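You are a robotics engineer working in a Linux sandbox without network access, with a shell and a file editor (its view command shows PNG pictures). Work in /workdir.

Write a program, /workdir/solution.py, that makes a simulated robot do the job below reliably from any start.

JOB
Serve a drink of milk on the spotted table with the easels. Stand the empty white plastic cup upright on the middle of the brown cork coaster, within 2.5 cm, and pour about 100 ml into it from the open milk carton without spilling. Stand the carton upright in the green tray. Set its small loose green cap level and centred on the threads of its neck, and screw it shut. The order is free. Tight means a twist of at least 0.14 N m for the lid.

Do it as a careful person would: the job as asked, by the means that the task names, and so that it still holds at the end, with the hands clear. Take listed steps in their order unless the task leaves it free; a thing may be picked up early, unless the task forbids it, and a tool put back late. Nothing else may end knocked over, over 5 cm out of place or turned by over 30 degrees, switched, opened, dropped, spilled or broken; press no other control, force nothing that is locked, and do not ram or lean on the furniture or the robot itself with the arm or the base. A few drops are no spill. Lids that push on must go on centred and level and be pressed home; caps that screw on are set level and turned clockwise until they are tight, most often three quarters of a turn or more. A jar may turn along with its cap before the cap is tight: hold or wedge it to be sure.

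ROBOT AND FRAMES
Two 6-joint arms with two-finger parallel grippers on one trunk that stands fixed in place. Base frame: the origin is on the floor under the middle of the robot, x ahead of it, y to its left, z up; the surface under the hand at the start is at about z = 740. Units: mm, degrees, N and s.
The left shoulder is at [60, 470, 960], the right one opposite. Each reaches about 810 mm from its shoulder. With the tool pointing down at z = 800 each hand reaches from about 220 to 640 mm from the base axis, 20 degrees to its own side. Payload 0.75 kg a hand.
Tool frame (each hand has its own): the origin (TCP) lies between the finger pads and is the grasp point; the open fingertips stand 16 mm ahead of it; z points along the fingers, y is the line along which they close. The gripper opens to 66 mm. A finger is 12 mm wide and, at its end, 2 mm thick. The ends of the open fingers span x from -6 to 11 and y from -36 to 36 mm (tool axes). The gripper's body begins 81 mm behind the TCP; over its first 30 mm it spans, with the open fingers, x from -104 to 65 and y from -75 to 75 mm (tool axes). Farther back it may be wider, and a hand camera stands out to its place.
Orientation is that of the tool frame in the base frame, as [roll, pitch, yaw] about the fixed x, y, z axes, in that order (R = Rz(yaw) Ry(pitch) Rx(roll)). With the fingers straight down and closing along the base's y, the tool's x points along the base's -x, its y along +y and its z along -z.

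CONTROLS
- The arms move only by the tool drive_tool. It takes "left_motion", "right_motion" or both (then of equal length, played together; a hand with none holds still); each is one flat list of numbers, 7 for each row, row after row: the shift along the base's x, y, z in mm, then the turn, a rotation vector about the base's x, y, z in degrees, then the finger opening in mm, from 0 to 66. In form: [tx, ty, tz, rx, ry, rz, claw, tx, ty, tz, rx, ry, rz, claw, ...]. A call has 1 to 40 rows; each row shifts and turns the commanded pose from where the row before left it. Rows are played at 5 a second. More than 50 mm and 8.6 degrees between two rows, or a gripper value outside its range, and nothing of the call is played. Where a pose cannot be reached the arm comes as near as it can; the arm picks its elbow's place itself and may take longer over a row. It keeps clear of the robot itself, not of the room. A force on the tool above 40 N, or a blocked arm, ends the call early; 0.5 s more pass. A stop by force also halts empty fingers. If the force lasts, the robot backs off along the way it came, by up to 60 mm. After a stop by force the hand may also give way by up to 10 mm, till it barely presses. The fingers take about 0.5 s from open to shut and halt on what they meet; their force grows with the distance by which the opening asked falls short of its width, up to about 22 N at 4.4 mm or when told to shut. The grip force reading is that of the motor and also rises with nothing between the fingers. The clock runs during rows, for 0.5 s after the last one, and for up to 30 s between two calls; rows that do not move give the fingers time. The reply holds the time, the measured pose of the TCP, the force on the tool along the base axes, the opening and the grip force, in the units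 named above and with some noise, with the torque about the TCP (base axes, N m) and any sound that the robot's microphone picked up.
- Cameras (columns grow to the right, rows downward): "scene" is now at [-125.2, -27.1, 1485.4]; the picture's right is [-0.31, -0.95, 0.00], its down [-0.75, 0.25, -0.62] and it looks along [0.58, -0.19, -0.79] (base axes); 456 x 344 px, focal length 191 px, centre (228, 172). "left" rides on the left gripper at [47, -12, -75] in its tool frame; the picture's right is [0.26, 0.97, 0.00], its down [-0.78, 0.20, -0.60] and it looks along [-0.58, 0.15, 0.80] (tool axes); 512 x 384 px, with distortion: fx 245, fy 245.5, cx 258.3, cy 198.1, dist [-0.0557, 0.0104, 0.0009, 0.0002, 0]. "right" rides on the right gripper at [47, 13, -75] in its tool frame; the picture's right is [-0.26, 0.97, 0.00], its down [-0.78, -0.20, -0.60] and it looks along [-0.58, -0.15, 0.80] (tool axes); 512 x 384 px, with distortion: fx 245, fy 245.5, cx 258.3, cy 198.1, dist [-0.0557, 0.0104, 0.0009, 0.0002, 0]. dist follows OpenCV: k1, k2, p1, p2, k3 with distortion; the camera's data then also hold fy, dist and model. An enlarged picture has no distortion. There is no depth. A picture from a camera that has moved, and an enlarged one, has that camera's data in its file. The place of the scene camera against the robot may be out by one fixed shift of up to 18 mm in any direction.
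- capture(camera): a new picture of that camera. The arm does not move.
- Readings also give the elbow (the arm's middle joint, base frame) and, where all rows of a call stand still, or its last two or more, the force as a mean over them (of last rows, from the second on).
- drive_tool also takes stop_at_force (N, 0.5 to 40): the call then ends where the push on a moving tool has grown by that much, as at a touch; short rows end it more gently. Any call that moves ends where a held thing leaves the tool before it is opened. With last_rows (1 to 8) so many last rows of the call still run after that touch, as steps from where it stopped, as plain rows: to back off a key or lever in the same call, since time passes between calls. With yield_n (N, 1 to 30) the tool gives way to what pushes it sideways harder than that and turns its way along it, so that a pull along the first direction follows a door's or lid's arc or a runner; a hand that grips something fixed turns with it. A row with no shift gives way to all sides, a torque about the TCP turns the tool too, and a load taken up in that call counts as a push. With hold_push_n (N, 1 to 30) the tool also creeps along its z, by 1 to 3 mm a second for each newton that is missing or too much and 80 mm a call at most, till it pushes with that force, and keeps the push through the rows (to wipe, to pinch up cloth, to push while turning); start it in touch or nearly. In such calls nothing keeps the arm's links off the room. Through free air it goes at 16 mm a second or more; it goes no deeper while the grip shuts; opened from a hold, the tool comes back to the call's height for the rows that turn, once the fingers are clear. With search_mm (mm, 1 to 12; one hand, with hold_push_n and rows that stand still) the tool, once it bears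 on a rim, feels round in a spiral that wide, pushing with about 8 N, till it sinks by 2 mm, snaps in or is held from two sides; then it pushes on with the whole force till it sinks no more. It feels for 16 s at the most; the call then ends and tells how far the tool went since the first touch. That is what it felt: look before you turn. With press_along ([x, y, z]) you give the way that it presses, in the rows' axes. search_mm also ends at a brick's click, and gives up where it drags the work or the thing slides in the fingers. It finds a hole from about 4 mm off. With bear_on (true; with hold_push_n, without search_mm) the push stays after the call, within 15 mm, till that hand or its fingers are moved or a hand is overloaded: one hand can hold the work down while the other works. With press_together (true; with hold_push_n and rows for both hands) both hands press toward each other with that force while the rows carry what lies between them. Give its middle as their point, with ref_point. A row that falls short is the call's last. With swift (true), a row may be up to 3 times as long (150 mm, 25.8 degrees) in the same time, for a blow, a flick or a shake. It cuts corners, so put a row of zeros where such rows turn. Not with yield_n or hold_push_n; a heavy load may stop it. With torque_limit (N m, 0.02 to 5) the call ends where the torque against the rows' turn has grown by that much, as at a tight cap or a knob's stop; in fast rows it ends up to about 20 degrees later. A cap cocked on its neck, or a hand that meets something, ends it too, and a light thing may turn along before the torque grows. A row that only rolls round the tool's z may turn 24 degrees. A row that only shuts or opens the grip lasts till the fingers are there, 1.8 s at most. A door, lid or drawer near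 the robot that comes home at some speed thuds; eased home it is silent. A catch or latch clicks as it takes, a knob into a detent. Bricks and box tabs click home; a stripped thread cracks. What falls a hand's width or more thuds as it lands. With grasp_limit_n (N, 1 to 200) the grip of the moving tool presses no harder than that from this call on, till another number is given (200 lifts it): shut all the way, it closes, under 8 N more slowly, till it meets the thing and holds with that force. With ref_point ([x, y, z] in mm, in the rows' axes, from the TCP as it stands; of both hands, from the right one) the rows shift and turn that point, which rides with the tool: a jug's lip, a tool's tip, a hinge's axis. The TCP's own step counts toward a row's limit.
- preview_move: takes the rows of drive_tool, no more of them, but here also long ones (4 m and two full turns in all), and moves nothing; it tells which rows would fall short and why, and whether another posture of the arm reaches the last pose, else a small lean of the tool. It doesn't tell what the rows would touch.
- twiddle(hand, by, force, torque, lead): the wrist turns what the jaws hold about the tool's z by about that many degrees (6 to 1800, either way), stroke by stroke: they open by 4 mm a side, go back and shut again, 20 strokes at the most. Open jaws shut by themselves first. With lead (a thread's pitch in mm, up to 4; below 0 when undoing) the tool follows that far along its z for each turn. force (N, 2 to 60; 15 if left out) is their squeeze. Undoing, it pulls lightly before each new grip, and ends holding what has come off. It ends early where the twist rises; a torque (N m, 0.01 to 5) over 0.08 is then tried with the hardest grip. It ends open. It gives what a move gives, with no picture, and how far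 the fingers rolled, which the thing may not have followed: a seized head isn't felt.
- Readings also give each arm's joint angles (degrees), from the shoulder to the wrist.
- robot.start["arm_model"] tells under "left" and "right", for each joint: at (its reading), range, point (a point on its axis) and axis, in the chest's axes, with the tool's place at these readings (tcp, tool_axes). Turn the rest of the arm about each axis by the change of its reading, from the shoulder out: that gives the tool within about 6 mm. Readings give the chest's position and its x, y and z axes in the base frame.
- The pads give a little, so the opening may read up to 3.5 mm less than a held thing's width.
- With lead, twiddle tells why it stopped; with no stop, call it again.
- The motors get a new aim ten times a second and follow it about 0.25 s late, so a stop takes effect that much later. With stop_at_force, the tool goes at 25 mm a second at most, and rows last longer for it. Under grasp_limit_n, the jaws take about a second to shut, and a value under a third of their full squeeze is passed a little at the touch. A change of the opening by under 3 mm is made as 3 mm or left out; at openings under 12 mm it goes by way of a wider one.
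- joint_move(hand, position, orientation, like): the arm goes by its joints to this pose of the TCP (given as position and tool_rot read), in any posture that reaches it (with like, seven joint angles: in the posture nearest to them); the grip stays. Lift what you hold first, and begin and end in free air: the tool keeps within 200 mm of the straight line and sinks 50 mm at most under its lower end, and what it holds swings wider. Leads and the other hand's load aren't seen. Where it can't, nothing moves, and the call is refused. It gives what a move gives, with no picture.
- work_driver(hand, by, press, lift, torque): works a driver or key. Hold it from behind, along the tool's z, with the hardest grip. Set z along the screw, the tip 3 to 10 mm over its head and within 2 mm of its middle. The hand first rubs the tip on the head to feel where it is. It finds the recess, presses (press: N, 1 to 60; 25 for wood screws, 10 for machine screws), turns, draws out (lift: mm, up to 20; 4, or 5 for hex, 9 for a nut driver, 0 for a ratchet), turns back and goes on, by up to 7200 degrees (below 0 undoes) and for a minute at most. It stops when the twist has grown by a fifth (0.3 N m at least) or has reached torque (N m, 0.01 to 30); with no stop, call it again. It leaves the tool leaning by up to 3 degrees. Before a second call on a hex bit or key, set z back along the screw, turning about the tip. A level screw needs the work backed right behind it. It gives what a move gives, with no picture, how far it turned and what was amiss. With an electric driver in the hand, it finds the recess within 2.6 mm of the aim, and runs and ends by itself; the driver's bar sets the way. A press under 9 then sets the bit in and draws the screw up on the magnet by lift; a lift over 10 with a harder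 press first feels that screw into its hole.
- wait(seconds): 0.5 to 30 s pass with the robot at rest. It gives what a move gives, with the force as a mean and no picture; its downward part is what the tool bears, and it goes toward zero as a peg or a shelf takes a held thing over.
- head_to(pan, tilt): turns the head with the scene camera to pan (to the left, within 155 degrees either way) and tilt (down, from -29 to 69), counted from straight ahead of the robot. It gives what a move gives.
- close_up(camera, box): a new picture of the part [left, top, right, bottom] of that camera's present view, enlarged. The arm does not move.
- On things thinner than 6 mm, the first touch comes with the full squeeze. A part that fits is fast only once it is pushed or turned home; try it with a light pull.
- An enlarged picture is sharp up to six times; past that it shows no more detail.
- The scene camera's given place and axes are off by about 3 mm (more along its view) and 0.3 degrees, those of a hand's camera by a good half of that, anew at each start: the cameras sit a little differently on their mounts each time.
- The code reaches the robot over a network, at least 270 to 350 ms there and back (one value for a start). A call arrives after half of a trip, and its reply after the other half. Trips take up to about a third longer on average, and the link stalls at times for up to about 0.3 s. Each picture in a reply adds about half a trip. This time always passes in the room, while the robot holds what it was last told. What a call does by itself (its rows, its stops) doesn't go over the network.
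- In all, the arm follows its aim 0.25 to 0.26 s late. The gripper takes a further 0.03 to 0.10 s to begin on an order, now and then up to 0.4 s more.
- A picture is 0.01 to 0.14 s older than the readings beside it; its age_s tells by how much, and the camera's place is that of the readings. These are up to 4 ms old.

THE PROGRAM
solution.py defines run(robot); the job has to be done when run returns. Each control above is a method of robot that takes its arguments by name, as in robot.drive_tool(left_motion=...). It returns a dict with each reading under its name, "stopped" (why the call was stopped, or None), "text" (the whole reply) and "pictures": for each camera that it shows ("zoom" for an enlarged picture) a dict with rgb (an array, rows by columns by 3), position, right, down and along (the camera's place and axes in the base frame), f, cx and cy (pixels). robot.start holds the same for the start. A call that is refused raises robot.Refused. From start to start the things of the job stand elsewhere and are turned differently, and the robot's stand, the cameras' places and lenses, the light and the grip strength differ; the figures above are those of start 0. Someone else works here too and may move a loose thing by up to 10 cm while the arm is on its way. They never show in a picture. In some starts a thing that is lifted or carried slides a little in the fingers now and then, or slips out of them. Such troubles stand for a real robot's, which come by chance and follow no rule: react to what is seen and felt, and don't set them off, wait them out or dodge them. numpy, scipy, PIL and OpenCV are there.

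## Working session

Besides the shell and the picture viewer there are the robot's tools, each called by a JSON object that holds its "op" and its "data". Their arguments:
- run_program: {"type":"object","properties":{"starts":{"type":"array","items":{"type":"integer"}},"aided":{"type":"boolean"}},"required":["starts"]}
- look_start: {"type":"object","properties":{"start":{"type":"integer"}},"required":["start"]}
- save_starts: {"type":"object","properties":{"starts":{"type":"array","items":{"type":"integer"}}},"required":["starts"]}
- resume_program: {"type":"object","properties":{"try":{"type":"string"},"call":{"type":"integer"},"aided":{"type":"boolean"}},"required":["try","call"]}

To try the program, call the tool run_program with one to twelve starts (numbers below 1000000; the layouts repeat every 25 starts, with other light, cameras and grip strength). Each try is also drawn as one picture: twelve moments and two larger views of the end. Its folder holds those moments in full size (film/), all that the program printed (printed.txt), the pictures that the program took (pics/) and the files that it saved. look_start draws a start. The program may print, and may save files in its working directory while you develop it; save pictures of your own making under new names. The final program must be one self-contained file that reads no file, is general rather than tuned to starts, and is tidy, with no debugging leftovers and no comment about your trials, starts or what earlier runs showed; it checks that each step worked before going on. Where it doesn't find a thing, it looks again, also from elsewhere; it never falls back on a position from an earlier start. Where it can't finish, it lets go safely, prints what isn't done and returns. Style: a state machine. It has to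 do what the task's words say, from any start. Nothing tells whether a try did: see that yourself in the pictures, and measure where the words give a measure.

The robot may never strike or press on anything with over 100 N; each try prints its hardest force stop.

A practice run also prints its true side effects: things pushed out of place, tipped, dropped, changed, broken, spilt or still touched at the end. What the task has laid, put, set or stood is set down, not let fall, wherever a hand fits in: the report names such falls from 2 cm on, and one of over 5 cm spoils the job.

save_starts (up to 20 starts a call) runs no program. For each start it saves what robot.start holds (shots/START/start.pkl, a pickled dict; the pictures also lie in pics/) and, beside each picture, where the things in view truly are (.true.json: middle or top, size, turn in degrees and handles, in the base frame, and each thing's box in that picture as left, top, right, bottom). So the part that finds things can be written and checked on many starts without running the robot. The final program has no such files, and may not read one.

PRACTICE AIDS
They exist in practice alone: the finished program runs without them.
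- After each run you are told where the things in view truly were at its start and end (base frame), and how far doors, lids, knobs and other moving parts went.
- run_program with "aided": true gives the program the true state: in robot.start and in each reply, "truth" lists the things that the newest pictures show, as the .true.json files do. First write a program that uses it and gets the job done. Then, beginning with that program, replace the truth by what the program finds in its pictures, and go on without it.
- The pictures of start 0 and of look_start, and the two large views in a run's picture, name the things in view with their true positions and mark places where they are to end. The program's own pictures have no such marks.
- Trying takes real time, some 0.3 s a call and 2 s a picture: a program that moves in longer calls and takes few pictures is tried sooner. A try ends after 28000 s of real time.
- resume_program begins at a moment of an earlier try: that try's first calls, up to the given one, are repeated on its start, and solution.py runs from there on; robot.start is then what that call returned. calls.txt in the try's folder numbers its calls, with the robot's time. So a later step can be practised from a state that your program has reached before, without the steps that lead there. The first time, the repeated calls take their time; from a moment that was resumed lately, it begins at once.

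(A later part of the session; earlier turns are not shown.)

```bash
cd /workdir; wc -l src/*.py; cat src/10_geometry.py src/20_cameras.py
```

```text
  134 src/10_geometry.py
  189 src/20_cameras.py
  218 src/25_things.py
  317 src/30_arm.py
  141 src/40_room.py
   48 src/45_milk.py
  276 src/50_plan.py
  214 src/60_skills.py
  327 src/70_job.py
 1864 total
"""Serves a drink of milk: cup onto the coaster, 100 ml poured, carton into the tray, cap screwed on.

Units are mm, degrees and s. All places are kept in one table frame, which is tied to the
spots of the tablecloth: every picture that shows spots gives its camera's true pose, and
so corrects the arms' readings.
"""
import copy
from collections import Counter, namedtuple
from itertools import islice, product

import cv2
import numpy as np
from scipy import ndimage
from scipy.optimize import least_squares
from scipy.spatial.transform import Rotation

TABLE = 740.0
UP = np.array([0.0, 0.0, 1.0])


class Trouble(Exception):
    """A step did not work; it may be tried again."""


class Stopped(Trouble):
    """The robot ended a move early."""


# ---------------------------------------------------------------- geometry

def turn(vector):
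    return Rotation.from_rotvec(np.radians(vector)).as_matrix()


def turn_of(matrix):
    return np.degrees(Rotation.from_matrix(matrix).as_rotvec())


def about_z(angle):
    c, s = np.cos(np.radians(angle)), np.sin(np.radians(angle))
    return np.array([[c, -s, 0.0], [s, c, 0.0], [0.0, 0.0, 1.0]])


def about_y(angle):
    c, s = np.cos(np.radians(angle)), np.sin(np.radians(angle))
    return np.array([[c, 0.0, s], [0.0, 1.0, 0.0], [-s, 0.0, c]])


def wrap(angle, period=360.0):
    return (angle + period / 2) % period - period / 2


def length(vector):
    return np.linalg.norm(vector, axis=-1)


def unit(vector):
    return vector / length(vector)[..., None]


def heading_of(vector):
    return np.degrees(np.arctan2(vector[1], vector[0]))


def circle(radius, z=0.0, count=48):
    angles = np.arange(count) * 2 * np.pi / count
    return np.c_[radius * np.cos(angles), radius * np.sin(angles), np.full(count, z)]


def rectangle(half_x, half_y, z=0.0):
    return np.array([[half_x, half_y, z], [-half_x, half_y, z], [-half_x, -half_y, z], [half_x, -half_y, z]])


class Pose:
    """A place and an orientation; `a @ b` chains poses, `a.apply(x)` maps points."""

    def __init__(self, p=(0.0, 0.0, 0.0), R=np.eye(3)):
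        self.p, self.R = np.array(p, float), np.array(R, float)

    def __matmul__(self, other):
        return Pose(self.apply(other.p), self.R @ other.R)

    def apply(self, points):
        return np.asarray(points, float) @ self.R.T + self.p

    def local(self, points):
        return (np.asarray(points, float) - self.p) @ self.R

    def inverse(self):
        return Pose(-self.p @ self.R, self.R.T)

    def shifted(self, shift):
        return Pose(self.p + shift, self.R)

    def ahead(self, distance):
        return self.shifted(distance * self.R[:, 2])

    def turned(self, vector, centre=None):
        centre = self.p if centre is None else centre
        R = turn(vector)
        return Pose(centre + R @ (self.p - centre), R @ self.R)

    def towards(self, other, part):
        return Pose(self.p + part * (other.p - self.p), turn(part * turn_of(other.R @ self.R.T)) @ self.R)

    def gap(self, other):
        """Shift and turn that lead to the other pose."""
        return np.r_[other.p - self.p, turn_of(other.R @ self.R.T)]

    def at_height(self, z):
        return Pose((*self.p[:2], z), self.R)

    def upright(self):
        """The same place, with the z axis stood up by the shortest turn."""
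        axis = np.cross(self.R[:, 2], UP)
        return self.turned(axis * self.tilt / max(length(axis), 1e-9))

    @property
    def yaw(self):
        return heading_of(self.R[:, 0])

    @property
    def tilt(self):
        return np.degrees(np.arccos(np.clip(self.R[2, 2], -1, 1)))


def standing(x, y, z, yaw=0.0):
    return Pose((x, y, z), about_z(yaw))


def aimed(point, heading, pitch, flipped=False):
    """Tool pose pointing along `heading`, `pitch` below the level; flipped has the camera on top."""
    return Pose(point, about_z(heading) @ about_y(90 + pitch) @ about_z(180 * flipped))


# ---------------------------------------------------------------- cameras and the cloth

class View:
    """A picture with its camera model."""

    def __init__(self, picture):
        self.rgb = np.ascontiguousarray(picture["rgb"], np.uint8)
        u, _, v = np.linalg.svd(np.array([picture["right"], picture["down"], picture["along"]], float).T)
        self.pose = Pose(picture["position"], u @ v)
        self.focal = np.array([picture["f"], picture.get("fy", picture["f"])], float)
        self.centre = np.array([picture["cx"], picture["cy"]], float) - 0.5
        self.dist = np.array(picture["dist"], float) if "dist" in picture else None
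        self.size = np.array(self.rgb.shape[1::-1])

    def placed(self, pose):
        view = copy.copy(self)
        view.pose = pose
        return view

    def project(self, points):
        d = self.pose.local(points)
        depth = np.maximum(d[..., 2], 1e-3)
        x, y = d[..., 0] / depth, d[..., 1] / depth
        if self.dist is not None:
            k1, k2, p1, p2, k3 = self.dist
            r2 = np.minimum(x * x + y * y, 3.0)
            gain = 1 + r2 * (k1 + r2 * (k2 + r2 * k3))
            skew_x, skew_y = np.clip(x, -2, 2), np.clip(y, -2, 2)
            x, y = (x * gain + 2 * p1 * skew_x * skew_y + p2 * (r2 + 2 * skew_x ** 2),
                    y * gain + 2 * p2 * skew_x * skew_y + p1 * (r2 + 2 * skew_y ** 2))
        return np.clip(np.stack([x, y], -1) * self.focal + self.centre, -2e4, 2e4)

    def rays(self, pixels):
        flat = (np.asarray(pixels, float) - self.centre) / self.focal
        if self.dist is not None:
            flat = cv2.undistortPoints(flat.reshape(-1, 1, 2), np.eye(3), self.dist).reshape(flat.shape)
        return unit(np.concatenate([flat, np.ones(flat.shape[:-1] + (1,))], -1) @ self.pose.R.T)

    def on_level(self, pixels, z):
        rays = self.rays(pixels)
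        return self.pose.p + rays * ((z - self.pose.p[2]) / rays[..., 2])[..., None]

    def shows(self, pixels, margin=1):
        return np.all((pixels >= margin) & (pixels <= self.size - 1 - margin), -1)

    def box(self, point, radius):
        """The part of the picture, in its own shape, that holds a ball round the point."""
        depth = max(self.pose.local(point)[2], radius)
        half = self.size / 2 * np.clip(2 * radius * self.focal[0] / depth / self.size[1], 1 / 6, 1)
        middle = np.clip(self.project(point), half, self.size - half)
        return [int(round(x)) for x in (*(middle - half), *(middle + half))]

    def sample(self, pixels):
        grid = np.asarray(pixels, np.float32)
        return cv2.remap(self.rgb.astype(np.float32), grid[..., 0], grid[..., 1], cv2.INTER_LINEAR,
                         borderMode=cv2.BORDER_REPLICATE)

    def from_above(self, low, high, z, step):
        """The level z as a map: colours, the points they belong to, and where the picture covers it."""
        x, y = np.meshgrid(np.arange(low[0], high[0], step), np.arange(low[1], high[1], step), indexing="ij")
        points = np.stack([x, y, np.full(x.shape, float(z))], -1)
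        pixels = self.project(points)
        return self.sample(pixels), points, self.shows(pixels)


def disc(radius):
    return cv2.getStructuringElement(cv2.MORPH_ELLIPSE, (2 * radius + 1, 2 * radius + 1))


class Cloth:
    """The tablecloth's lattice of spots. The spots' differing shades tell one from the other."""

    CELL = 43.7 * np.array([[0.0, 1.0], [0.6, 0.5]])
    INDEX = np.linalg.inv(CELL)

    def __init__(self):
        self.origin = None
        self.known = []

    @staticmethod
    def spots(view):
        """Rays to the spots in a picture."""
        step = 1.25
        colour, points, covered = view.from_above((100, -800), (900, 800), TABLE, step)
        colour = cv2.GaussianBlur(colour, (0, 0), 0.8)
        red = colour[..., 0]
        dark = 1 - red / np.maximum(cv2.morphologyEx(red, cv2.MORPH_CLOSE, disc(7)), 1)
        _, _, stats, centres = cv2.connectedComponentsWithStats(((dark > 0.15) & covered).astype(np.uint8))
        rows, cols = np.mgrid[-9:10, -9:10]
        radius = np.hypot(rows, cols)
        ring, core = (radius > 6.5) & (radius < 9), radius < 6.5
        found = []
        for stat, centre in zip(stats[1:], centres[1:]):
            col, row = np.round(centre).astype(int)
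            patch = np.s_[row - 9:row + 10, col - 9:col + 10]
            if not 12 < stat[4] < 130 or max(stat[2:4]) > 17 or min(row, col) < 9:
                continue
            if covered[patch].shape != ring.shape or not covered[patch][ring].all():
                continue
            around = colour[patch][ring]
            r, g, b = around.mean(0)
            if around[:, 0].min() < 0.72 * r or r < 55 or b < 0.6 * r or g > 1.1 * r:
                continue
            depth = dark[patch] * core
            weight = np.maximum(depth - 0.4 * depth.max(), 0)
            found.append(points[row, col] + step * np.array([(weight * rows).sum(), (weight * cols).sum(), 0]) / weight.sum())
        return unit(np.reshape(found, (-1, 3)) - view.pose.p)

    @classmethod
    def nearest(cls, points):
        """Indices of the lattice nodes nearest to points."""
        corners = np.floor(points @ cls.INDEX)[:, None] + np.array([[0, 0], [0, 1], [1, 0], [1, 1]])
        best = np.argmin(length(corners @ cls.CELL - points[:, None]), 1)
        return corners[np.arange(len(points)), best]

    @classmethod
    def fit(cls, rays, height, doubt):
        """Turn, place (up to a lattice step) and height of a camera, and how well they are known."""
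        def ground(x):
            d = rays @ turn(x[3:]).T
            return x[:2] - d[:, :2] / d[:, 2:] * x[2]

        angles = np.linspace(-doubt, doubt, 2 * int(max(doubt, 2.5) + 0.5) + 1)
        turns = np.stack(np.meshgrid(angles, angles, angles), -1).reshape(-1, 3)
        d = np.einsum("nij,kj->nki", turn(turns), rays)
        phase = -d[..., :2] / d[..., 2:] @ (2 * np.pi * np.c_[cls.INDEX, cls.INDEX.sum(1)])
        guesses = []
        for h in height + height * np.linspace(-0.036, 0.036, 7):
            waves = np.exp(1j * (phase * h).astype(np.float32)).sum(1)
            strength = np.abs(waves).sum(1)
            for i in np.argsort(-strength)[:2]:
                guesses.append((strength[i], np.r_[-np.angle(waves[i, :2]) / (2 * np.pi) @ cls.CELL, h, turns[i]]))
        best = None
        for _, x in sorted(guesses, key=lambda guess: -guess[0])[:4]:
            for scale in (3.0, 1.5, 0.7, 0.4):
                nodes = cls.nearest(ground(x))
                result = least_squares(lambda x: (ground(x) - nodes @ cls.CELL).ravel(), x,
                                       loss="cauchy", f_scale=scale, max_nfev=15)
                x = result.x
            miss = length(result.fun.reshape(-1, 2))
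            score = np.exp(-miss ** 2 / 2).sum()
            if best is None or score > best[0]:
                spread = 0.2 * np.linalg.inv(result.jac.T @ result.jac + 1e-6 * np.eye(6))
                best = score, x, spread, np.sum(miss < 1.2)
        return best[1:]

    def shades(self, view):
        """Brightness of each spot against the cloth round it; nan where it is hidden."""
        nodes = self.origin + np.mgrid[-35:20, 0:36].reshape(2, -1).T @ self.CELL
        pixels = view.project(np.c_[nodes, np.full(len(nodes), TABLE)][:, None] + np.r_[[[0, 0, 0]], circle(10, 0, 8)])
        red = view.sample(pixels)[..., 0]
        around = red[:, 1:].mean(1)
        plain = view.shows(pixels).all(1) & (red[:, 1:].min(1) > 0.8 * around) & (around > 70)
        return np.where(plain, red[:, 0] / np.maximum(around, 1), np.nan)

    def likeness(self, views, camera):
        total = 0.0
        for seen in (self.shades(view.placed(camera)) for view in views):
            for known in self.known:
                both = np.isfinite(seen + known)
                if both.sum() > 10:
                    total += np.corrcoef(seen[both], known[both])[0, 1] * both.sum() / 10
        return total

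    def locate(self, views, doubt, reach):
        """True pose and covariance of the camera that took the views, or None if the spots don't tell.

        The views' own pose may be out by `doubt` degrees and by `reach` mm. The first camera fixes the frame.
        """
        guess = views[0].pose
        rays = np.concatenate([self.spots(view) for view in views])
        if len(rays) < 10:
            return None
        x, spread, agreeing = self.fit(rays, guess.p[2] - TABLE, doubt)
        if agreeing < max(10, 0.35 * len(rays)) or length(x[3:]) > 2 * doubt + 1:
            return None
        R = turn(x[3:]) @ guess.R
        if self.origin is None:
            self.origin = guess.p[:2] - x[:2]
            self.known = [self.shades(view.placed(Pose((*guess.p[:2], TABLE + x[2]), R))) for view in views]
        steps = self.nearest((guess.p[:2] - self.origin - x[:2])[None]) + np.mgrid[-2:3, -2:3].reshape(2, -1).T
        cameras = [Pose((*place, TABLE + x[2]), R) for place in self.origin + x[:2] + steps @ self.CELL
                   if length(place - guess.p[:2]) < reach]
        if len(cameras) > 1:
            scores = [self.likeness(views, camera) - (2 * length((camera.p - guess.p)[:2]) / reach) ** 2 / 2 for camera in cameras]
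            second, best = np.argsort(scores)[-2:]
            cameras = [cameras[best]] if scores[best] - scores[second] > 1.5 else []
        return (cameras[0], spread) if cameras else None
```

```bash
cd /workdir; cat src/25_things.py src/30_arm.py
```

```text
# ---------------------------------------------------------------- finding things

def logs(rgb):
    return np.log(rgb + 8.0)


def green(rgb):
    light = logs(rgb)
    return np.clip((light[..., 1] - np.maximum(light[..., 0], light[..., 2])) / 0.3, 0, 1)


def pale(rgb):
    return 1 - green(rgb)


def brown(rgb):
    light = logs(rgb)
    return np.clip((light[..., 0] - light[..., 2] - 0.38) / 0.3, 0, 1) * (rgb[..., 0] > rgb[..., 1])


def black(rgb):
    return -rgb.max(-1) / 150


def silhouette(corners, view, pose):
    """Points along the outline of a convex body, in its own frame, and the outward normals across the sight lines."""
    hull = cv2.convexHull(view.project(pose.apply(corners)).astype(np.float32), returnPoints=False)[:, 0]
    points, tangents = [], []
    for start, end in zip(corners[hull], corners[np.roll(hull, -1)]):
        count = int(length(end - start) / 2.5) + 1
        points.append(start + (np.arange(count) + 0.5)[:, None] / count * (end - start))
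        tangents.append(np.tile(end - start, (count, 1)))
    points = np.concatenate(points)
    return points, unit(np.cross(np.concatenate(tangents) @ pose.R.T, pose.apply(points) - view.pose.p))


def trace(view, points, normals, shade, reach):
    """How far out the edge lies across each outline point, how strong it is, and whether that place is in view.

    The edge is the steepest change of colour near to where `shade` falls; with no shade, anywhere.
    """
    pixel = np.mean(length(points - view.pose.p)) / view.focal[0]
    reach = max(reach, 1.5 * pixel)
    step = max(pixel / 2, reach / 20)
    offsets = step * np.arange(-int(reach / step) - 4, int(reach / step) + 5)
    pixels = view.project(points[:, None] + offsets[:, None] * normals[:, None])
    colour = cv2.GaussianBlur(view.sample(pixels), (5, 3), 1.0, sigmaY=0.7)
    steep = strength = length(colour[:, :-4] - colour[:, 4:]) / 45
    if shade is not None:
        strength = ndimage.maximum_filter1d(shade(colour[:, :-4]) - shade(colour[:, 4:]), 7, axis=1)
        steep = steep * np.maximum(strength, 0)
    offsets, rows = offsets[2:-2], np.arange(len(points))
    peak = 1 + np.argmax((steep * np.exp(-0.5 * (offsets / reach) ** 2))[:, 1:-1], 1)
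    before, at, after = (steep[rows, peak + i] for i in (-1, 0, 1))
    finer = np.clip(0.5 * (after - before) / np.maximum(2 * at - before - after, 1e-6), -1, 1)
    return offsets[peak] + step * finer, strength[rows, peak], view.shows(pixels).all(1) & ((colour.max(2).min(1) > 38) | (shade is black))


def hidden(view, points, hiders):
    """Which points lie behind any of the convex bodies that are given by their corners."""
    pixels = view.project(points)
    behind = np.zeros(pixels.shape[:-1], bool)
    for corners in hiders:
        hull = cv2.convexHull(view.project(corners).astype(np.float32))[:, 0]
        edges = np.roll(hull, -1, 0) - hull
        inward = np.c_[-edges[:, 1], edges[:, 0]]
        behind |= np.all(pixels @ inward.T > np.sum(hull * inward, 1), -1)
    return behind


def plan_view(views, z, hiders=(), step=2.0):
    """The work area at one level, seen from above: colours, their points, and where anything is known."""
    maps = [view.from_above((160, -520), (760, 520), z, step) for view in views]
    colour, points, known = np.zeros_like(maps[0][0]), maps[0][1], np.zeros_like(maps[0][2])
    for view, (part, _, covered) in zip(views, maps):
        covered = covered & ~hidden(view, points, hiders) & ((part.max(-1) > 75) | (green(part) > 0.5) | ~known)
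        colour[covered] = part[covered]
        known |= covered
    return colour, points, known & ((colour.max(-1) > 75) | (green(colour) > 0.5))


class Shape:
    """A thing's convex parts, each with the shade that tells it from what lies round it."""

    def __init__(self, *parts):
        self.parts = parts

    def fit(self, pose, views, doubt=(5, 5, 0, 0, 0, 5), reaches=(6, 4, 2.5, 1.5, 1.5), hiders=()):
        """The pose at which the outlines lie on the pictures' edges, and the share of them that does.

        `doubt` tells how far the given pose may be out, along and about its own axes.
        """
        start, share = pose, 0.0
        axes = np.kron(np.eye(2), pose.R)
        stiffness = axes @ np.diag(1 / np.maximum(np.array(doubt, float), 1e-3) ** 2) @ axes.T
        for reach in reaches:
            rows, misses, grains, total, visible = [], [], [], 0, 0
            for view in views:
                for corners, shade in self.parts:
                    points, normals = silhouette(corners, view, pose)
                    points = pose.apply(points)
                    miss, strength, shown = trace(view, points, normals, shade, reach)
                    shown &= ~hidden(view, points, hiders)
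                    good = shown & (strength > 0.15)
                    rows.append(np.c_[normals, np.radians(np.cross(points - pose.p, normals))][good])
                    misses.append(miss[good])
                    grains.append(np.maximum(length(points[good] - view.pose.p) / view.focal[0], 1.0))
                    total, visible = total + len(points), visible + shown.sum()
            rows, misses, grains = map(np.concatenate, (rows, misses, grains))
            change = np.zeros(6)
            for _ in range(6):
                weights = 1 / (1 + ((misses - rows @ change) / (0.35 * reach * grains)) ** 2) ** 2
                change = np.linalg.solve(rows.T * weights @ rows + stiffness,
                                         rows.T * weights @ misses + stiffness @ pose.gap(start))
            pose = pose.shifted(change[:3]).turned(change[3:])
            share = np.sum(np.abs(misses - rows @ change) < 0.8 * grains) / max(visible, 0.7 * total)
        return pose, share

    def refit(self, pose, views, doubt, enough, hiders=()):
        """Fits a held thing, which may have slid down in the fingers."""
        fits = []
        for slide in (0, 6, 12, 20):
            fits.append(self.fit(pose.shifted(-slide * UP), views, doubt, hiders=hiders))
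            if fits[-1][1] > enough:
                break
        return max(fits, key=lambda fit: fit[1])


class Kind(Shape):
    """A thing that stands on the table: its outlines, its box, and its look from above at one level."""

    def __init__(self, name, parts, size, level, round_=False, hole=0.0):
        super().__init__(*parts)
        self.name, self.level, self.round, self.hole = name, level, round_, hole
        self.half = np.array(size, float) / 2

    def corners(self, pose, margin=0.0):
        half_x, half_y, half_z = self.half + margin
        if self.round:
            return pose.apply(np.r_[circle(half_x, 2 * half_z - margin, 16), circle(0.7 * half_x, 0, 16)])
        return pose.apply(np.r_[rectangle(half_x, half_y), rectangle(half_x, half_y, 2 * half_z - margin)])

    def scores(self, colour, known, yaw):
        """How well the plan view, at each place, has the thing's colour inside its outline and not outside."""
        reach = int(length(self.half[:2]) / 2) + 8
        x, y = np.moveaxis(2.0 * np.moveaxis(np.mgrid[-reach:reach + 1, -reach:reach + 1], 0, -1) @ about_z(yaw)[:2, :2], -1, 0)
        radius = np.hypot(x, y)
        out = radius - self.half[0] if self.round else np.maximum(abs(x) - self.half[0], abs(y) - self.half[1])
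        shade = self.parts[0][1]
        if shade is None:
            return rim_scores(colour, known, abs(out) < 1.5, np.arctan2(y, x))
        zones = [((out < -1) & (radius >= 1.4 * self.hole), 1.0), ((out > 3) & (out < 13), -1.0), (radius < self.hole, -0.6)]
        zones = [(zone, weight) for zone, weight in zones if zone.any()]
        kernel = sum(weight * zone / zone.sum() for zone, weight in zones) / sum(abs(weight) for _, weight in zones)
        return cv2.filter2D((2 * shade(colour) - 1) * known, -1, kernel, borderType=cv2.BORDER_CONSTANT)

    def search(self, views, hiders, possible):
        """The best fitting pose at the `possible` places in the views and the share of its outline that is seen, or None."""
        colour, points, known = plan_view(views, TABLE + self.level, hiders)
        yaws = [0] if self.round else np.arange(0, 180, 7.5)
        scores = np.array([self.scores(colour, known, yaw) for yaw in yaws])
        best, found = scores.max(0) * possible(points), []
        for _ in range(3):
            row, col = np.unravel_index(np.argmax(best), best.shape)
            if best[row, col] < 0.3:
                break
            guess = standing(*points[row, col, :2], TABLE, yaws[np.argmax(scores[:, row, col])])
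            showing = [view for view in views if view.shows(view.project(points[row, col]), -30)]
            pose, share = self.fit(guess, showing, hiders=hiders)
            found.append((best[row, col] + share, pose, share))
            best[max(row - 15, 0):row + 16, max(col - 15, 0):col + 16] = 0
        return max(found, key=lambda option: option[0])[1:] if found else None


def rim_scores(colour, known, ring, angles):
    """How well the plan view's edges, at each place, run along a ring."""
    light = cv2.GaussianBlur(logs(colour), (0, 0), 0.7)
    slope = cv2.Sobel(light, -1, 0, 1) + 1j * cv2.Sobel(light, -1, 1, 0)
    edge = (slope ** 2).sum(-1) / ((abs(slope) ** 2).sum(-1) + 0.02) * cv2.erode(known.astype(np.uint8), disc(2))
    return sum(cv2.filter2D(part, -1, ring * wave(2 * angles) / ring.sum(), borderType=cv2.BORDER_CONSTANT)
               for part, wave in ((edge.real.astype(np.float32), np.cos), (edge.imag.astype(np.float32), np.sin)))


CARTON_TOP, NECK_TOP, NECK_RADIUS, LIP_RADIUS = 192.0, 203.5, 10.7, 9.25
CUP_HEIGHT, CUP_RADIUS, CUP_FOOT = 83.0, 35.0, 22.8
CAP_HEIGHT, TRAY_FLOOR, COASTER_HEIGHT = 11.0, 4.0, 4.0

NECK = np.r_[circle(16.2, CARTON_TOP + 0.8), circle(NECK_RADIUS, NECK_TOP)]
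CARTON = Kind("carton", [(rectangle(44.7, 29.2, CARTON_TOP), green), (NECK, pale)], (90, 61, CARTON_TOP), CARTON_TOP, hole=13.0)
CUP = Kind("cup", [(circle(CUP_RADIUS, CUP_HEIGHT), None), (np.r_[circle(CUP_RADIUS, CUP_HEIGHT), circle(CUP_FOOT)], None)],
           (70, 70, CUP_HEIGHT), CUP_HEIGHT, round_=True)
COASTER = Kind("coaster", [(np.r_[rectangle(44.7, 44.7), rectangle(44.7, 44.7, COASTER_HEIGHT)], brown)], (90, 90, 4), 3.0)
TRAY = Kind("tray", [(np.r_[rectangle(100, 80), rectangle(100, 80, 25)], green)], (204, 160, 25), 13.0)
CAP = Kind("cap", [(np.r_[circle(13.7, 0.7), circle(13.4, 8.5), circle(12.3, CAP_HEIGHT - 0.5)], green)], (28, 28, CAP_HEIGHT), 6.0, round_=True)
KINDS = CARTON, CUP, TRAY, COASTER, CAP
CARTON_BODY = Shape((np.r_[rectangle(44.7, 29.5, 5), rectangle(44.7, 29.5, CARTON_TOP)], None))
FINGERS = Shape(*[(np.array([[-1.7, 33.1, 16], [8.7, 33.1, 16], [11.5, 46.5, -4], [-8.5, 34.9, -4]]) * (1, side, 1), black)
                  for side in (1, -1)])


def find_easels(views, hiders=()):
    """The front and the two ends of each easel's ledge, as (x, least y, most y)."""
    colour, points, known = plan_view(views, TABLE + 35, hiders)
    wood = ((brown(colour) > 0.4) & known).astype(np.uint8)
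    wood = cv2.morphologyEx(wood, cv2.MORPH_CLOSE, np.ones((1, 5), np.uint8))
    bars = cv2.morphologyEx(wood, cv2.MORPH_OPEN, np.ones((3, 70), np.uint8))
    count, labels = cv2.connectedComponents(bars)
    ledges = []
    for label in range(1, count):
        front = np.argmax((labels == label).any(1))
        band = (labels[front:front + 12] == label).any(0)
        runs, _ = ndimage.label(band | ~known[front:front + 12].any(0))
        ends = points[front, np.isin(runs, runs[band]), 1][[0, -1]]
        ledges.append((points[front, 0, 0], *ends))
    return [(x, low, high) for x, low, high in ledges
            if not any(other[0] < x and other[1] < (low + high) / 2 < other[2] for other in ledges)]

# ---------------------------------------------------------------- arms

class Chain:
    """Kinematics of one arm: waist, shoulder, elbow, forearm roll, wrist pitch, wrist roll."""

    def __init__(self, model, chest):
        points = np.array(model["point"], float)
        self.shoulder = points[1] + chest
        self.sense = np.sign(model["axis"][0][2])
        self.upper = length(points[3] - points[1])
        self.fore = length(points[5] - points[3])
        self.hand = length(model["tcp"] - points[5])
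        upper = (points[3] - points[1]) @ about_z(self.sense * model["at"][0])
        self.crook = np.degrees(np.arctan2(upper[0], upper[2])) - model["at"][1]
        self.low, self.high = np.delete(np.array(model["range"], float), 2, 0).T

    def frames(self, q):
        """Elbow, wrist and tool pose."""
        waist = about_z(self.sense * q[0])
        elbow = self.shoulder + self.upper * waist @ about_y(q[1] + self.crook)[:, 2]
        fore = waist @ about_y(q[1] + q[2])
        wrist = elbow + self.fore * fore[:, 2]
        R = fore @ about_z(self.sense * q[3]) @ about_y(q[4]) @ about_z(self.sense * q[5])
        return elbow, wrist, Pose(wrist + self.hand * R[:, 2], R)

    def tool(self, q):
        return self.frames(q)[2]

    def postures(self, pose):
        """The elbow-up joint angles for a tool pose, with the wrist either way round."""
        wrist = pose.p - self.hand * pose.R[:, 2] - self.shoulder
        span = length(wrist)
        if not abs(self.upper - self.fore) < span < self.upper + self.fore:
            return []
        lean = np.degrees(np.arctan2(length(wrist[:2]), wrist[2]))
        upper = lean - np.degrees(np.arccos((self.upper ** 2 + span ** 2 - self.fore ** 2) / (2 * self.upper * span)))
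        fore = lean + np.degrees(np.arccos((self.fore ** 2 + span ** 2 - self.upper ** 2) / (2 * self.fore * span)))
        waist = heading_of(wrist)
        M = (about_z(waist) @ about_y(fore)).T @ pose.R
        pitch = np.degrees(np.arccos(np.clip(M[2, 2], -1, 1)))
        roll, spin = heading_of(M[:, 2]), heading_of((-M[2, 0], M[2, 1]))
        arm = [self.sense * waist, upper - self.crook, fore - upper + self.crook]
        return [np.array(arm + [wrap(self.sense * (roll + flip)), sign * pitch, wrap(self.sense * (spin + flip))])
                for flip, sign in ((0, 1), (180, -1))]

    def solve(self, pose, near):
        options = [near + wrap(q - near) for q in self.postures(pose)]
        return min(options, key=lambda q: np.abs(q - near).sum()) if options else None


class Arm:
    """One arm, moved in true table coordinates.

    `error` holds what the readings lack (six joint offsets and a shift of the base), and is
    filtered from the cloth as the hand's camera sees it. `slack` and `PLAY` describe how far
    each soft joint trails its command, so that commands can lead by as much.
    """

    PLAY = np.array([0.2, 1.05, 0.5, 0.2, 0.25, 0.2])
    MARGIN = np.array([5.0, 5.0, 40.0, 5.0, 5.0, 5.0])
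    FINGER = np.array([[3, 2, 11, 5], [2, 5, 0, 9], [0, 9, -18, 15], [-12, 14, -42, 17], [12, 14, -42, 17]], float)
    BODY = np.array([[x, y, -88, 22] for x in (-10, 10) for y in (-57, -28, 0, 28, 57)]
                    + [[52, -10, -84, 15], [52, 10, -84, 15], [35, 0, -98, 16], [-48, 0, -122, 18], [-72, 0, -116, 26],
                       [-91, 0, -112, 26], [0, 0, -128, 40], [0, 0, -165, 42], [0, 0, -200, 45]], float)

    def __init__(self, robot, side):
        self.robot, self.side = robot, side
        self.chain = Chain(robot.start["arm_model"][side], np.array(robot.start["chest position"], float))
        self.error = np.zeros(9)
        self.spread = np.diag(np.array([1.1, 0.5, 0.6, 2.2, 1.6, 2.5, 15.0, 15.0, 3.0]) ** 2)
        self.slack = self.unloaded_slack = self.lead = np.zeros(6)
        self.read(robot.start)
        self.command = self.read_pose
        view = View(robot.start["pictures"][side])
        self.mount = self.given_mount = self.read_pose.inverse() @ view.pose
        fingers, share = FINGERS.fit(Pose(), [view.placed(self.mount)], (3, 3, 3, 0, 0, 0), (5, 3, 2, 1, 1))
        if share > 0.4:
            self.mount = self.mount.shifted(-fingers.p)
        self.sighted_at = None
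        self.claw, self.strength = 66.0, 12.4
        self.load = self.exit = None

    def read(self, reply):
        side = self.side
        self.read_pose = Pose(reply[side + "_position"],
                              Rotation.from_euler("xyz", reply[side + "_tool_rot"], degrees=True).as_matrix())
        coarse = np.delete(np.array(reply[side + "_joint angles"], float), 2)
        fine = self.chain.solve(self.read_pose, coarse)
        self.read_q = coarse if fine is None else np.clip(fine, coarse - 0.06, coarse + 0.06)
        self.opening = reply[side + "_opening"]
        self.twist = -np.dot(reply[side + "_ft_torque"], self.read_pose.R[:, 2])
        self.time = reply["t"]

    @property
    def q(self):
        return self.read_q + self.error[:6]

    @property
    def pose(self):
        return self.tool(self.q)

    @property
    def carried(self):
        return self.pose @ self.load.hold.inverse()

    def tool(self, q):
        return self.chain.tool(q).shifted(self.error[6:])

    def sag(self, q):
        """By how much the command has to lead each joint against the arm's weight."""
        elbow, _, tool = self.chain.frames(q)
        outward = about_z(self.chain.sense * q[0])[:, 0]
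        return self.slack + [0, -0.0028 * (tool.p - self.chain.shoulder) @ outward, -0.0012 * (tool.p - elbow) @ outward, 0, 0, 0]

    def balls(self, q, opening):
        """The arm as balls (x, y, z, radius): the fingers' come first."""
        elbow, wrist, tool = self.chain.frames(q)
        hand = np.r_[self.FINGER + (0, opening / 2, 0, 0), (self.FINGER + (0, opening / 2, 0, 0)) * (1, -1, 1, 1), self.BODY]
        parts = np.linspace(0, 0.85, 6)[:, None]
        links = np.r_[elbow + parts * (wrist - elbow), elbow + parts[1:4] * (self.chain.shoulder - elbow)]
        return np.c_[np.r_[tool.apply(hand[:, :3]), links] + self.error[6:], np.r_[hand[:, 3], [40.0] * len(links)]]

    def hulls(self):
        """The fingers, the hand's parts and the links as they stand, each as the corners of a convex body."""
        balls = self.balls(self.q, self.opening)
        corners = balls[:, None, :3] + balls[:, None, 3:] * np.r_[np.eye(3), -np.eye(3)]
        return [part.reshape(-1, 3) for part in np.split(corners, (5, 10, 23, 26, 29, 35))]

    def ease(self, path):
        """How many degrees the postures stay from the joints' limits and from a straight wrist."""
        path = np.atleast_2d(path)
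        return min((path - self.chain.low - self.MARGIN).min(), (self.chain.high - 5 - path).min(), abs(path[:, 4]).min() - 8)

    def burden(self, q):
        """The shoulder's torque in N m with the carton in the hand."""
        elbow, wrist, tool = self.chain.frames(q)
        reaches = (np.array([elbow, wrist, tool.p]) - self.chain.shoulder) @ about_z(self.chain.sense * q[0])[:, 0]
        return reaches @ (8.5, 8.5, 10.0) / 1000

    def reserve(self, path, lifted=True):
        """How easily the arm takes the carton along a path, on the scale of `Room.merit`.

        The shoulder raises only so much, and a stretched arm that draws in takes its own friction for a blow.
        """
        merits = [np.inf]
        for a, b in zip(path, path[1:]):
            rising, folding = b[1] < a[1] - 0.1, b[2] > a[2] + 0.1
            merits.append(2 * (a[2] - (56 if rising and folding else 46)))
            if rising and lifted:
                merits.append(4 + 20 * (self.strength - self.burden(a)))
        return min(merits)

    def postures(self, pose):
        return [q for q in self.chain.postures(pose.shifted(-self.error[6:])) if self.ease(q) > 0]

    def line(self, q, *poses, step=12.0):
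        """Joint path from q along straight lines through the poses; None if the arm can't follow."""
        path = [q]
        for goal in poses:
            start = self.tool(path[-1])
            gap = start.gap(goal)
            count = int(max(length(gap[:3]) / step, length(gap[3:]) / (step / 3))) + 1
            for part in np.arange(1, count + 1) / count:
                q = self.chain.solve(start.towards(goal, part).shifted(-self.error[6:]), path[-1])
                if q is None or self.ease(q) < -3 or np.abs(q - path[-1]).max() > 1.6 * step:
                    return None
                path.append(q)
        return path

    # ---- sight

    def view(self, picture):
        """A hand picture, placed by the corrected readings."""
        view = View(picture)
        fresh = self.chain.solve(view.pose @ self.given_mount.inverse(), self.read_q)
        if fresh is not None and np.abs(fresh - self.read_q).max() < 1.0:
            self.read_q = fresh
        return view.placed(self.pose @ self.mount)

    def sight(self, picture, cloth):
        """Corrects the readings by the cloth in a picture of the hand's camera; tells whether it could."""
        located = cloth.locate([self.view(picture)], *((6.0, 50.0) if self.sighted_at is None else (1.5, 14.0)))
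        return located is not None and self.correct(*located)

    def correct(self, camera, spread):
        """Takes in the camera's true pose, unless it is far from what the readings allow."""
        known = self.spread
        if self.sighted_at is not None:
            moved = min(1.0, 0.15 + np.abs(self.read_q - self.sighted_at).max() / 25)
            known = known + np.diag((moved * np.array([0.2, 0.15, 0.15, 0.1, 0.15, 0.1, 0.8, 0.8, 0.8])) ** 2)
        before, H = self.error, np.zeros((6, 9))
        for _ in range(3):
            seen = self.pose @ self.mount
            H[:3, 6:] = np.eye(3)
            for i in range(6):
                H[:, i] = seen.gap(self.tool(self.q + 0.1 * np.eye(6)[i]) @ self.mount) / 0.1
            weight = np.linalg.inv(H @ known @ H.T + spread + np.diag([0.03] * 3 + [0.003] * 3))
            miss = seen.gap(camera) + H @ (self.error - before)
            self.error = before + known @ H.T @ weight @ miss
        if miss @ weight @ miss > 60:
            self.error = before
            return False
        self.spread = known - known @ H.T @ weight @ H @ known
        self.sighted_at = self.read_q
        return True

    def align(self, shift):
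        """Corrects the readings by a shift that a known thing shows."""
        self.error = self.error + np.r_[np.zeros(6), shift]
        self.spread[6:, 6:] += np.outer(shift, shift)

    # ---- motion

    def play_rows(self, rows, **options):
        reply = self.robot.drive_tool(**{self.side + "_motion": [float(x) for row in rows for x in row]}, **options)
        return self.take_reply(reply)

    def take_reply(self, reply):
        """After a stop, the robot's own aim is where the tool stands."""
        self.read(reply)
        if reply["stopped"]:
            self.command, self.lead = self.read_pose, np.zeros(6)
            raise Stopped(reply["stopped"])

    def drive(self, joints, sharp=6.0, free=True):
        """Plays one row for each set of true joint angles, leading each joint through its friction.

        In free air the lead is dropped at the end, lest the joints creep on, and what they fall short by is learned.
        """
        aims, last, lead = [], self.q, self.lead
        for q in joints:
            lead = np.clip(lead + sharp * (q - last), -self.PLAY, self.PLAY)
            aims.append(q - self.error[:6] + self.sag(q) + lead)
            last = q
        aims += [aims[-1]] * 2 + [aims[-1] - lead] * free
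        poses = [self.command] + [self.chain.tool(aim) for aim in aims]
        rows = []
        for a, b in zip(poses, poses[1:]):
            step = a.gap(b)
            count = int(max(length(step[:3]) / 48, length(step[3:]) / 8.4)) + 1
            rows += [[*step / count, self.claw]] * count
        for first in range(0, len(rows), 40):
            self.play_rows(rows[first:first + 40])
        self.command, self.lead = poses[-1], lead * (not free)
        if free and np.abs(last - self.q).max() > 6:
            raise Trouble("the arm has not got to where it was sent")
        if free:
            short = (last - self.q) * (np.abs(lead) > 0.9 * self.PLAY)
            self.slack = np.clip(self.slack + short - 0.5 * np.clip(short, -0.5, 0.5), -3, 3)
            self.unloaded_slack = self.unloaded_slack if self.load else self.slack

    def jump(self, q):
        """Goes by the joints to a posture in free air."""
        aim = q - self.error[:6] + self.sag(q)
        pose = self.chain.tool(aim)
        self.take_reply(self.robot.joint_move(
            hand=self.side, position=pose.p.tolist(), like=np.insert(aim, 2, 0.0).tolist(),
            orientation=Rotation.from_matrix(pose.R).as_euler("xyz", degrees=True).tolist()))
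        self.command, self.lead = pose, np.zeros(6)

    def follow(self, path, speed=1.0, free=True):
        """Follows a joint path, starting and ending gently. Speed 1 is about 150 mm/s."""
        path = np.array([self.q, *path[1:]])
        poses = [self.tool(q) for q in path]
        gaps = np.array([a.gap(b) for a, b in zip(poses, poses[1:])])
        cost = np.max([length(gaps[:, :3]) / 30, length(gaps[:, 3:]) / 6, np.abs(np.diff(path, axis=0)).max(1) / 9], 0)
        along = np.r_[0, np.cumsum(cost / speed + 1e-6)]
        legs = np.linspace(0, along[-1], int(along[-1] / 30) + 2)
        for start, end in zip(legs, legs[1:]):
            count = int(end - start + min(5, 3 * np.sqrt(end - start))) + 1
            pace = np.minimum(np.minimum(np.arange(count), np.arange(count)[::-1]) + 1, 5)
            times = start + (end - start) * np.cumsum(pace) / pace.sum()
            self.drive(np.transpose([np.interp(times, along, joint) for joint in path.T]), free=free)

    def go(self, *poses, speed=1.0, within=None, free=True):
        """Takes the tool along straight lines through the poses."""
        path = self.line(self.q, *poses)
        if path is None:
            raise Trouble("the arm can't follow that way")
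        self.follow(path, speed, free)
        if within:
            self.settle(poses[-1], within)

    def settle(self, goal, within, tries=6):
        """Nudges the joints through their friction until the tool stands at the goal."""
        for attempt in range(tries):
            gap = self.pose.gap(goal)
            q = self.chain.solve(goal.shifted(-self.error[6:]), self.q)
            if q is None or max(length(gap[:3]), length(gap[3:])) < within * (1 + 0.1 * attempt):
                return
            self.drive([np.where(np.abs(q - self.q) > (0.06, 0.06, 0.08, 0.15, 0.15, 0.4), q, self.q)], sharp=1e3)

    def relax(self):
        """Takes the command back to where the tool stands, so that it neither bears nor presses."""
        self.lead, self.slack = np.zeros(6), self.unloaded_slack
        self.drive([self.q], free=False)

    def lower(self, distance, beyond):
        """Goes down until the hand or its load bears on something; tells whether it does."""
        start = self.pose
        for depth in distance + beyond * np.arange(1, 4):
            self.go(start.shifted(-depth * UP), speed=0.25, free=False)
            if depth - (start.p[2] - self.pose.p[2]) > 0.6 * beyond:
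                return True
        return False

    def roll(self, angle):
        """Turns the tool about its own axis, and nothing else."""
        count = int(abs(angle) / 8) + 1
        step = self.command.R[:, 2] * angle / count
        self.play_rows([[0, 0, 0, *step, self.claw]] * count + [[0] * 6 + [self.claw]] * 2)
        self.command = self.command.turned(count * step)

    def grip(self, opening, force=200):
        self.claw = opening
        self.play_rows([[0] * 6 + [opening]] * 3, grasp_limit_n=force)
```

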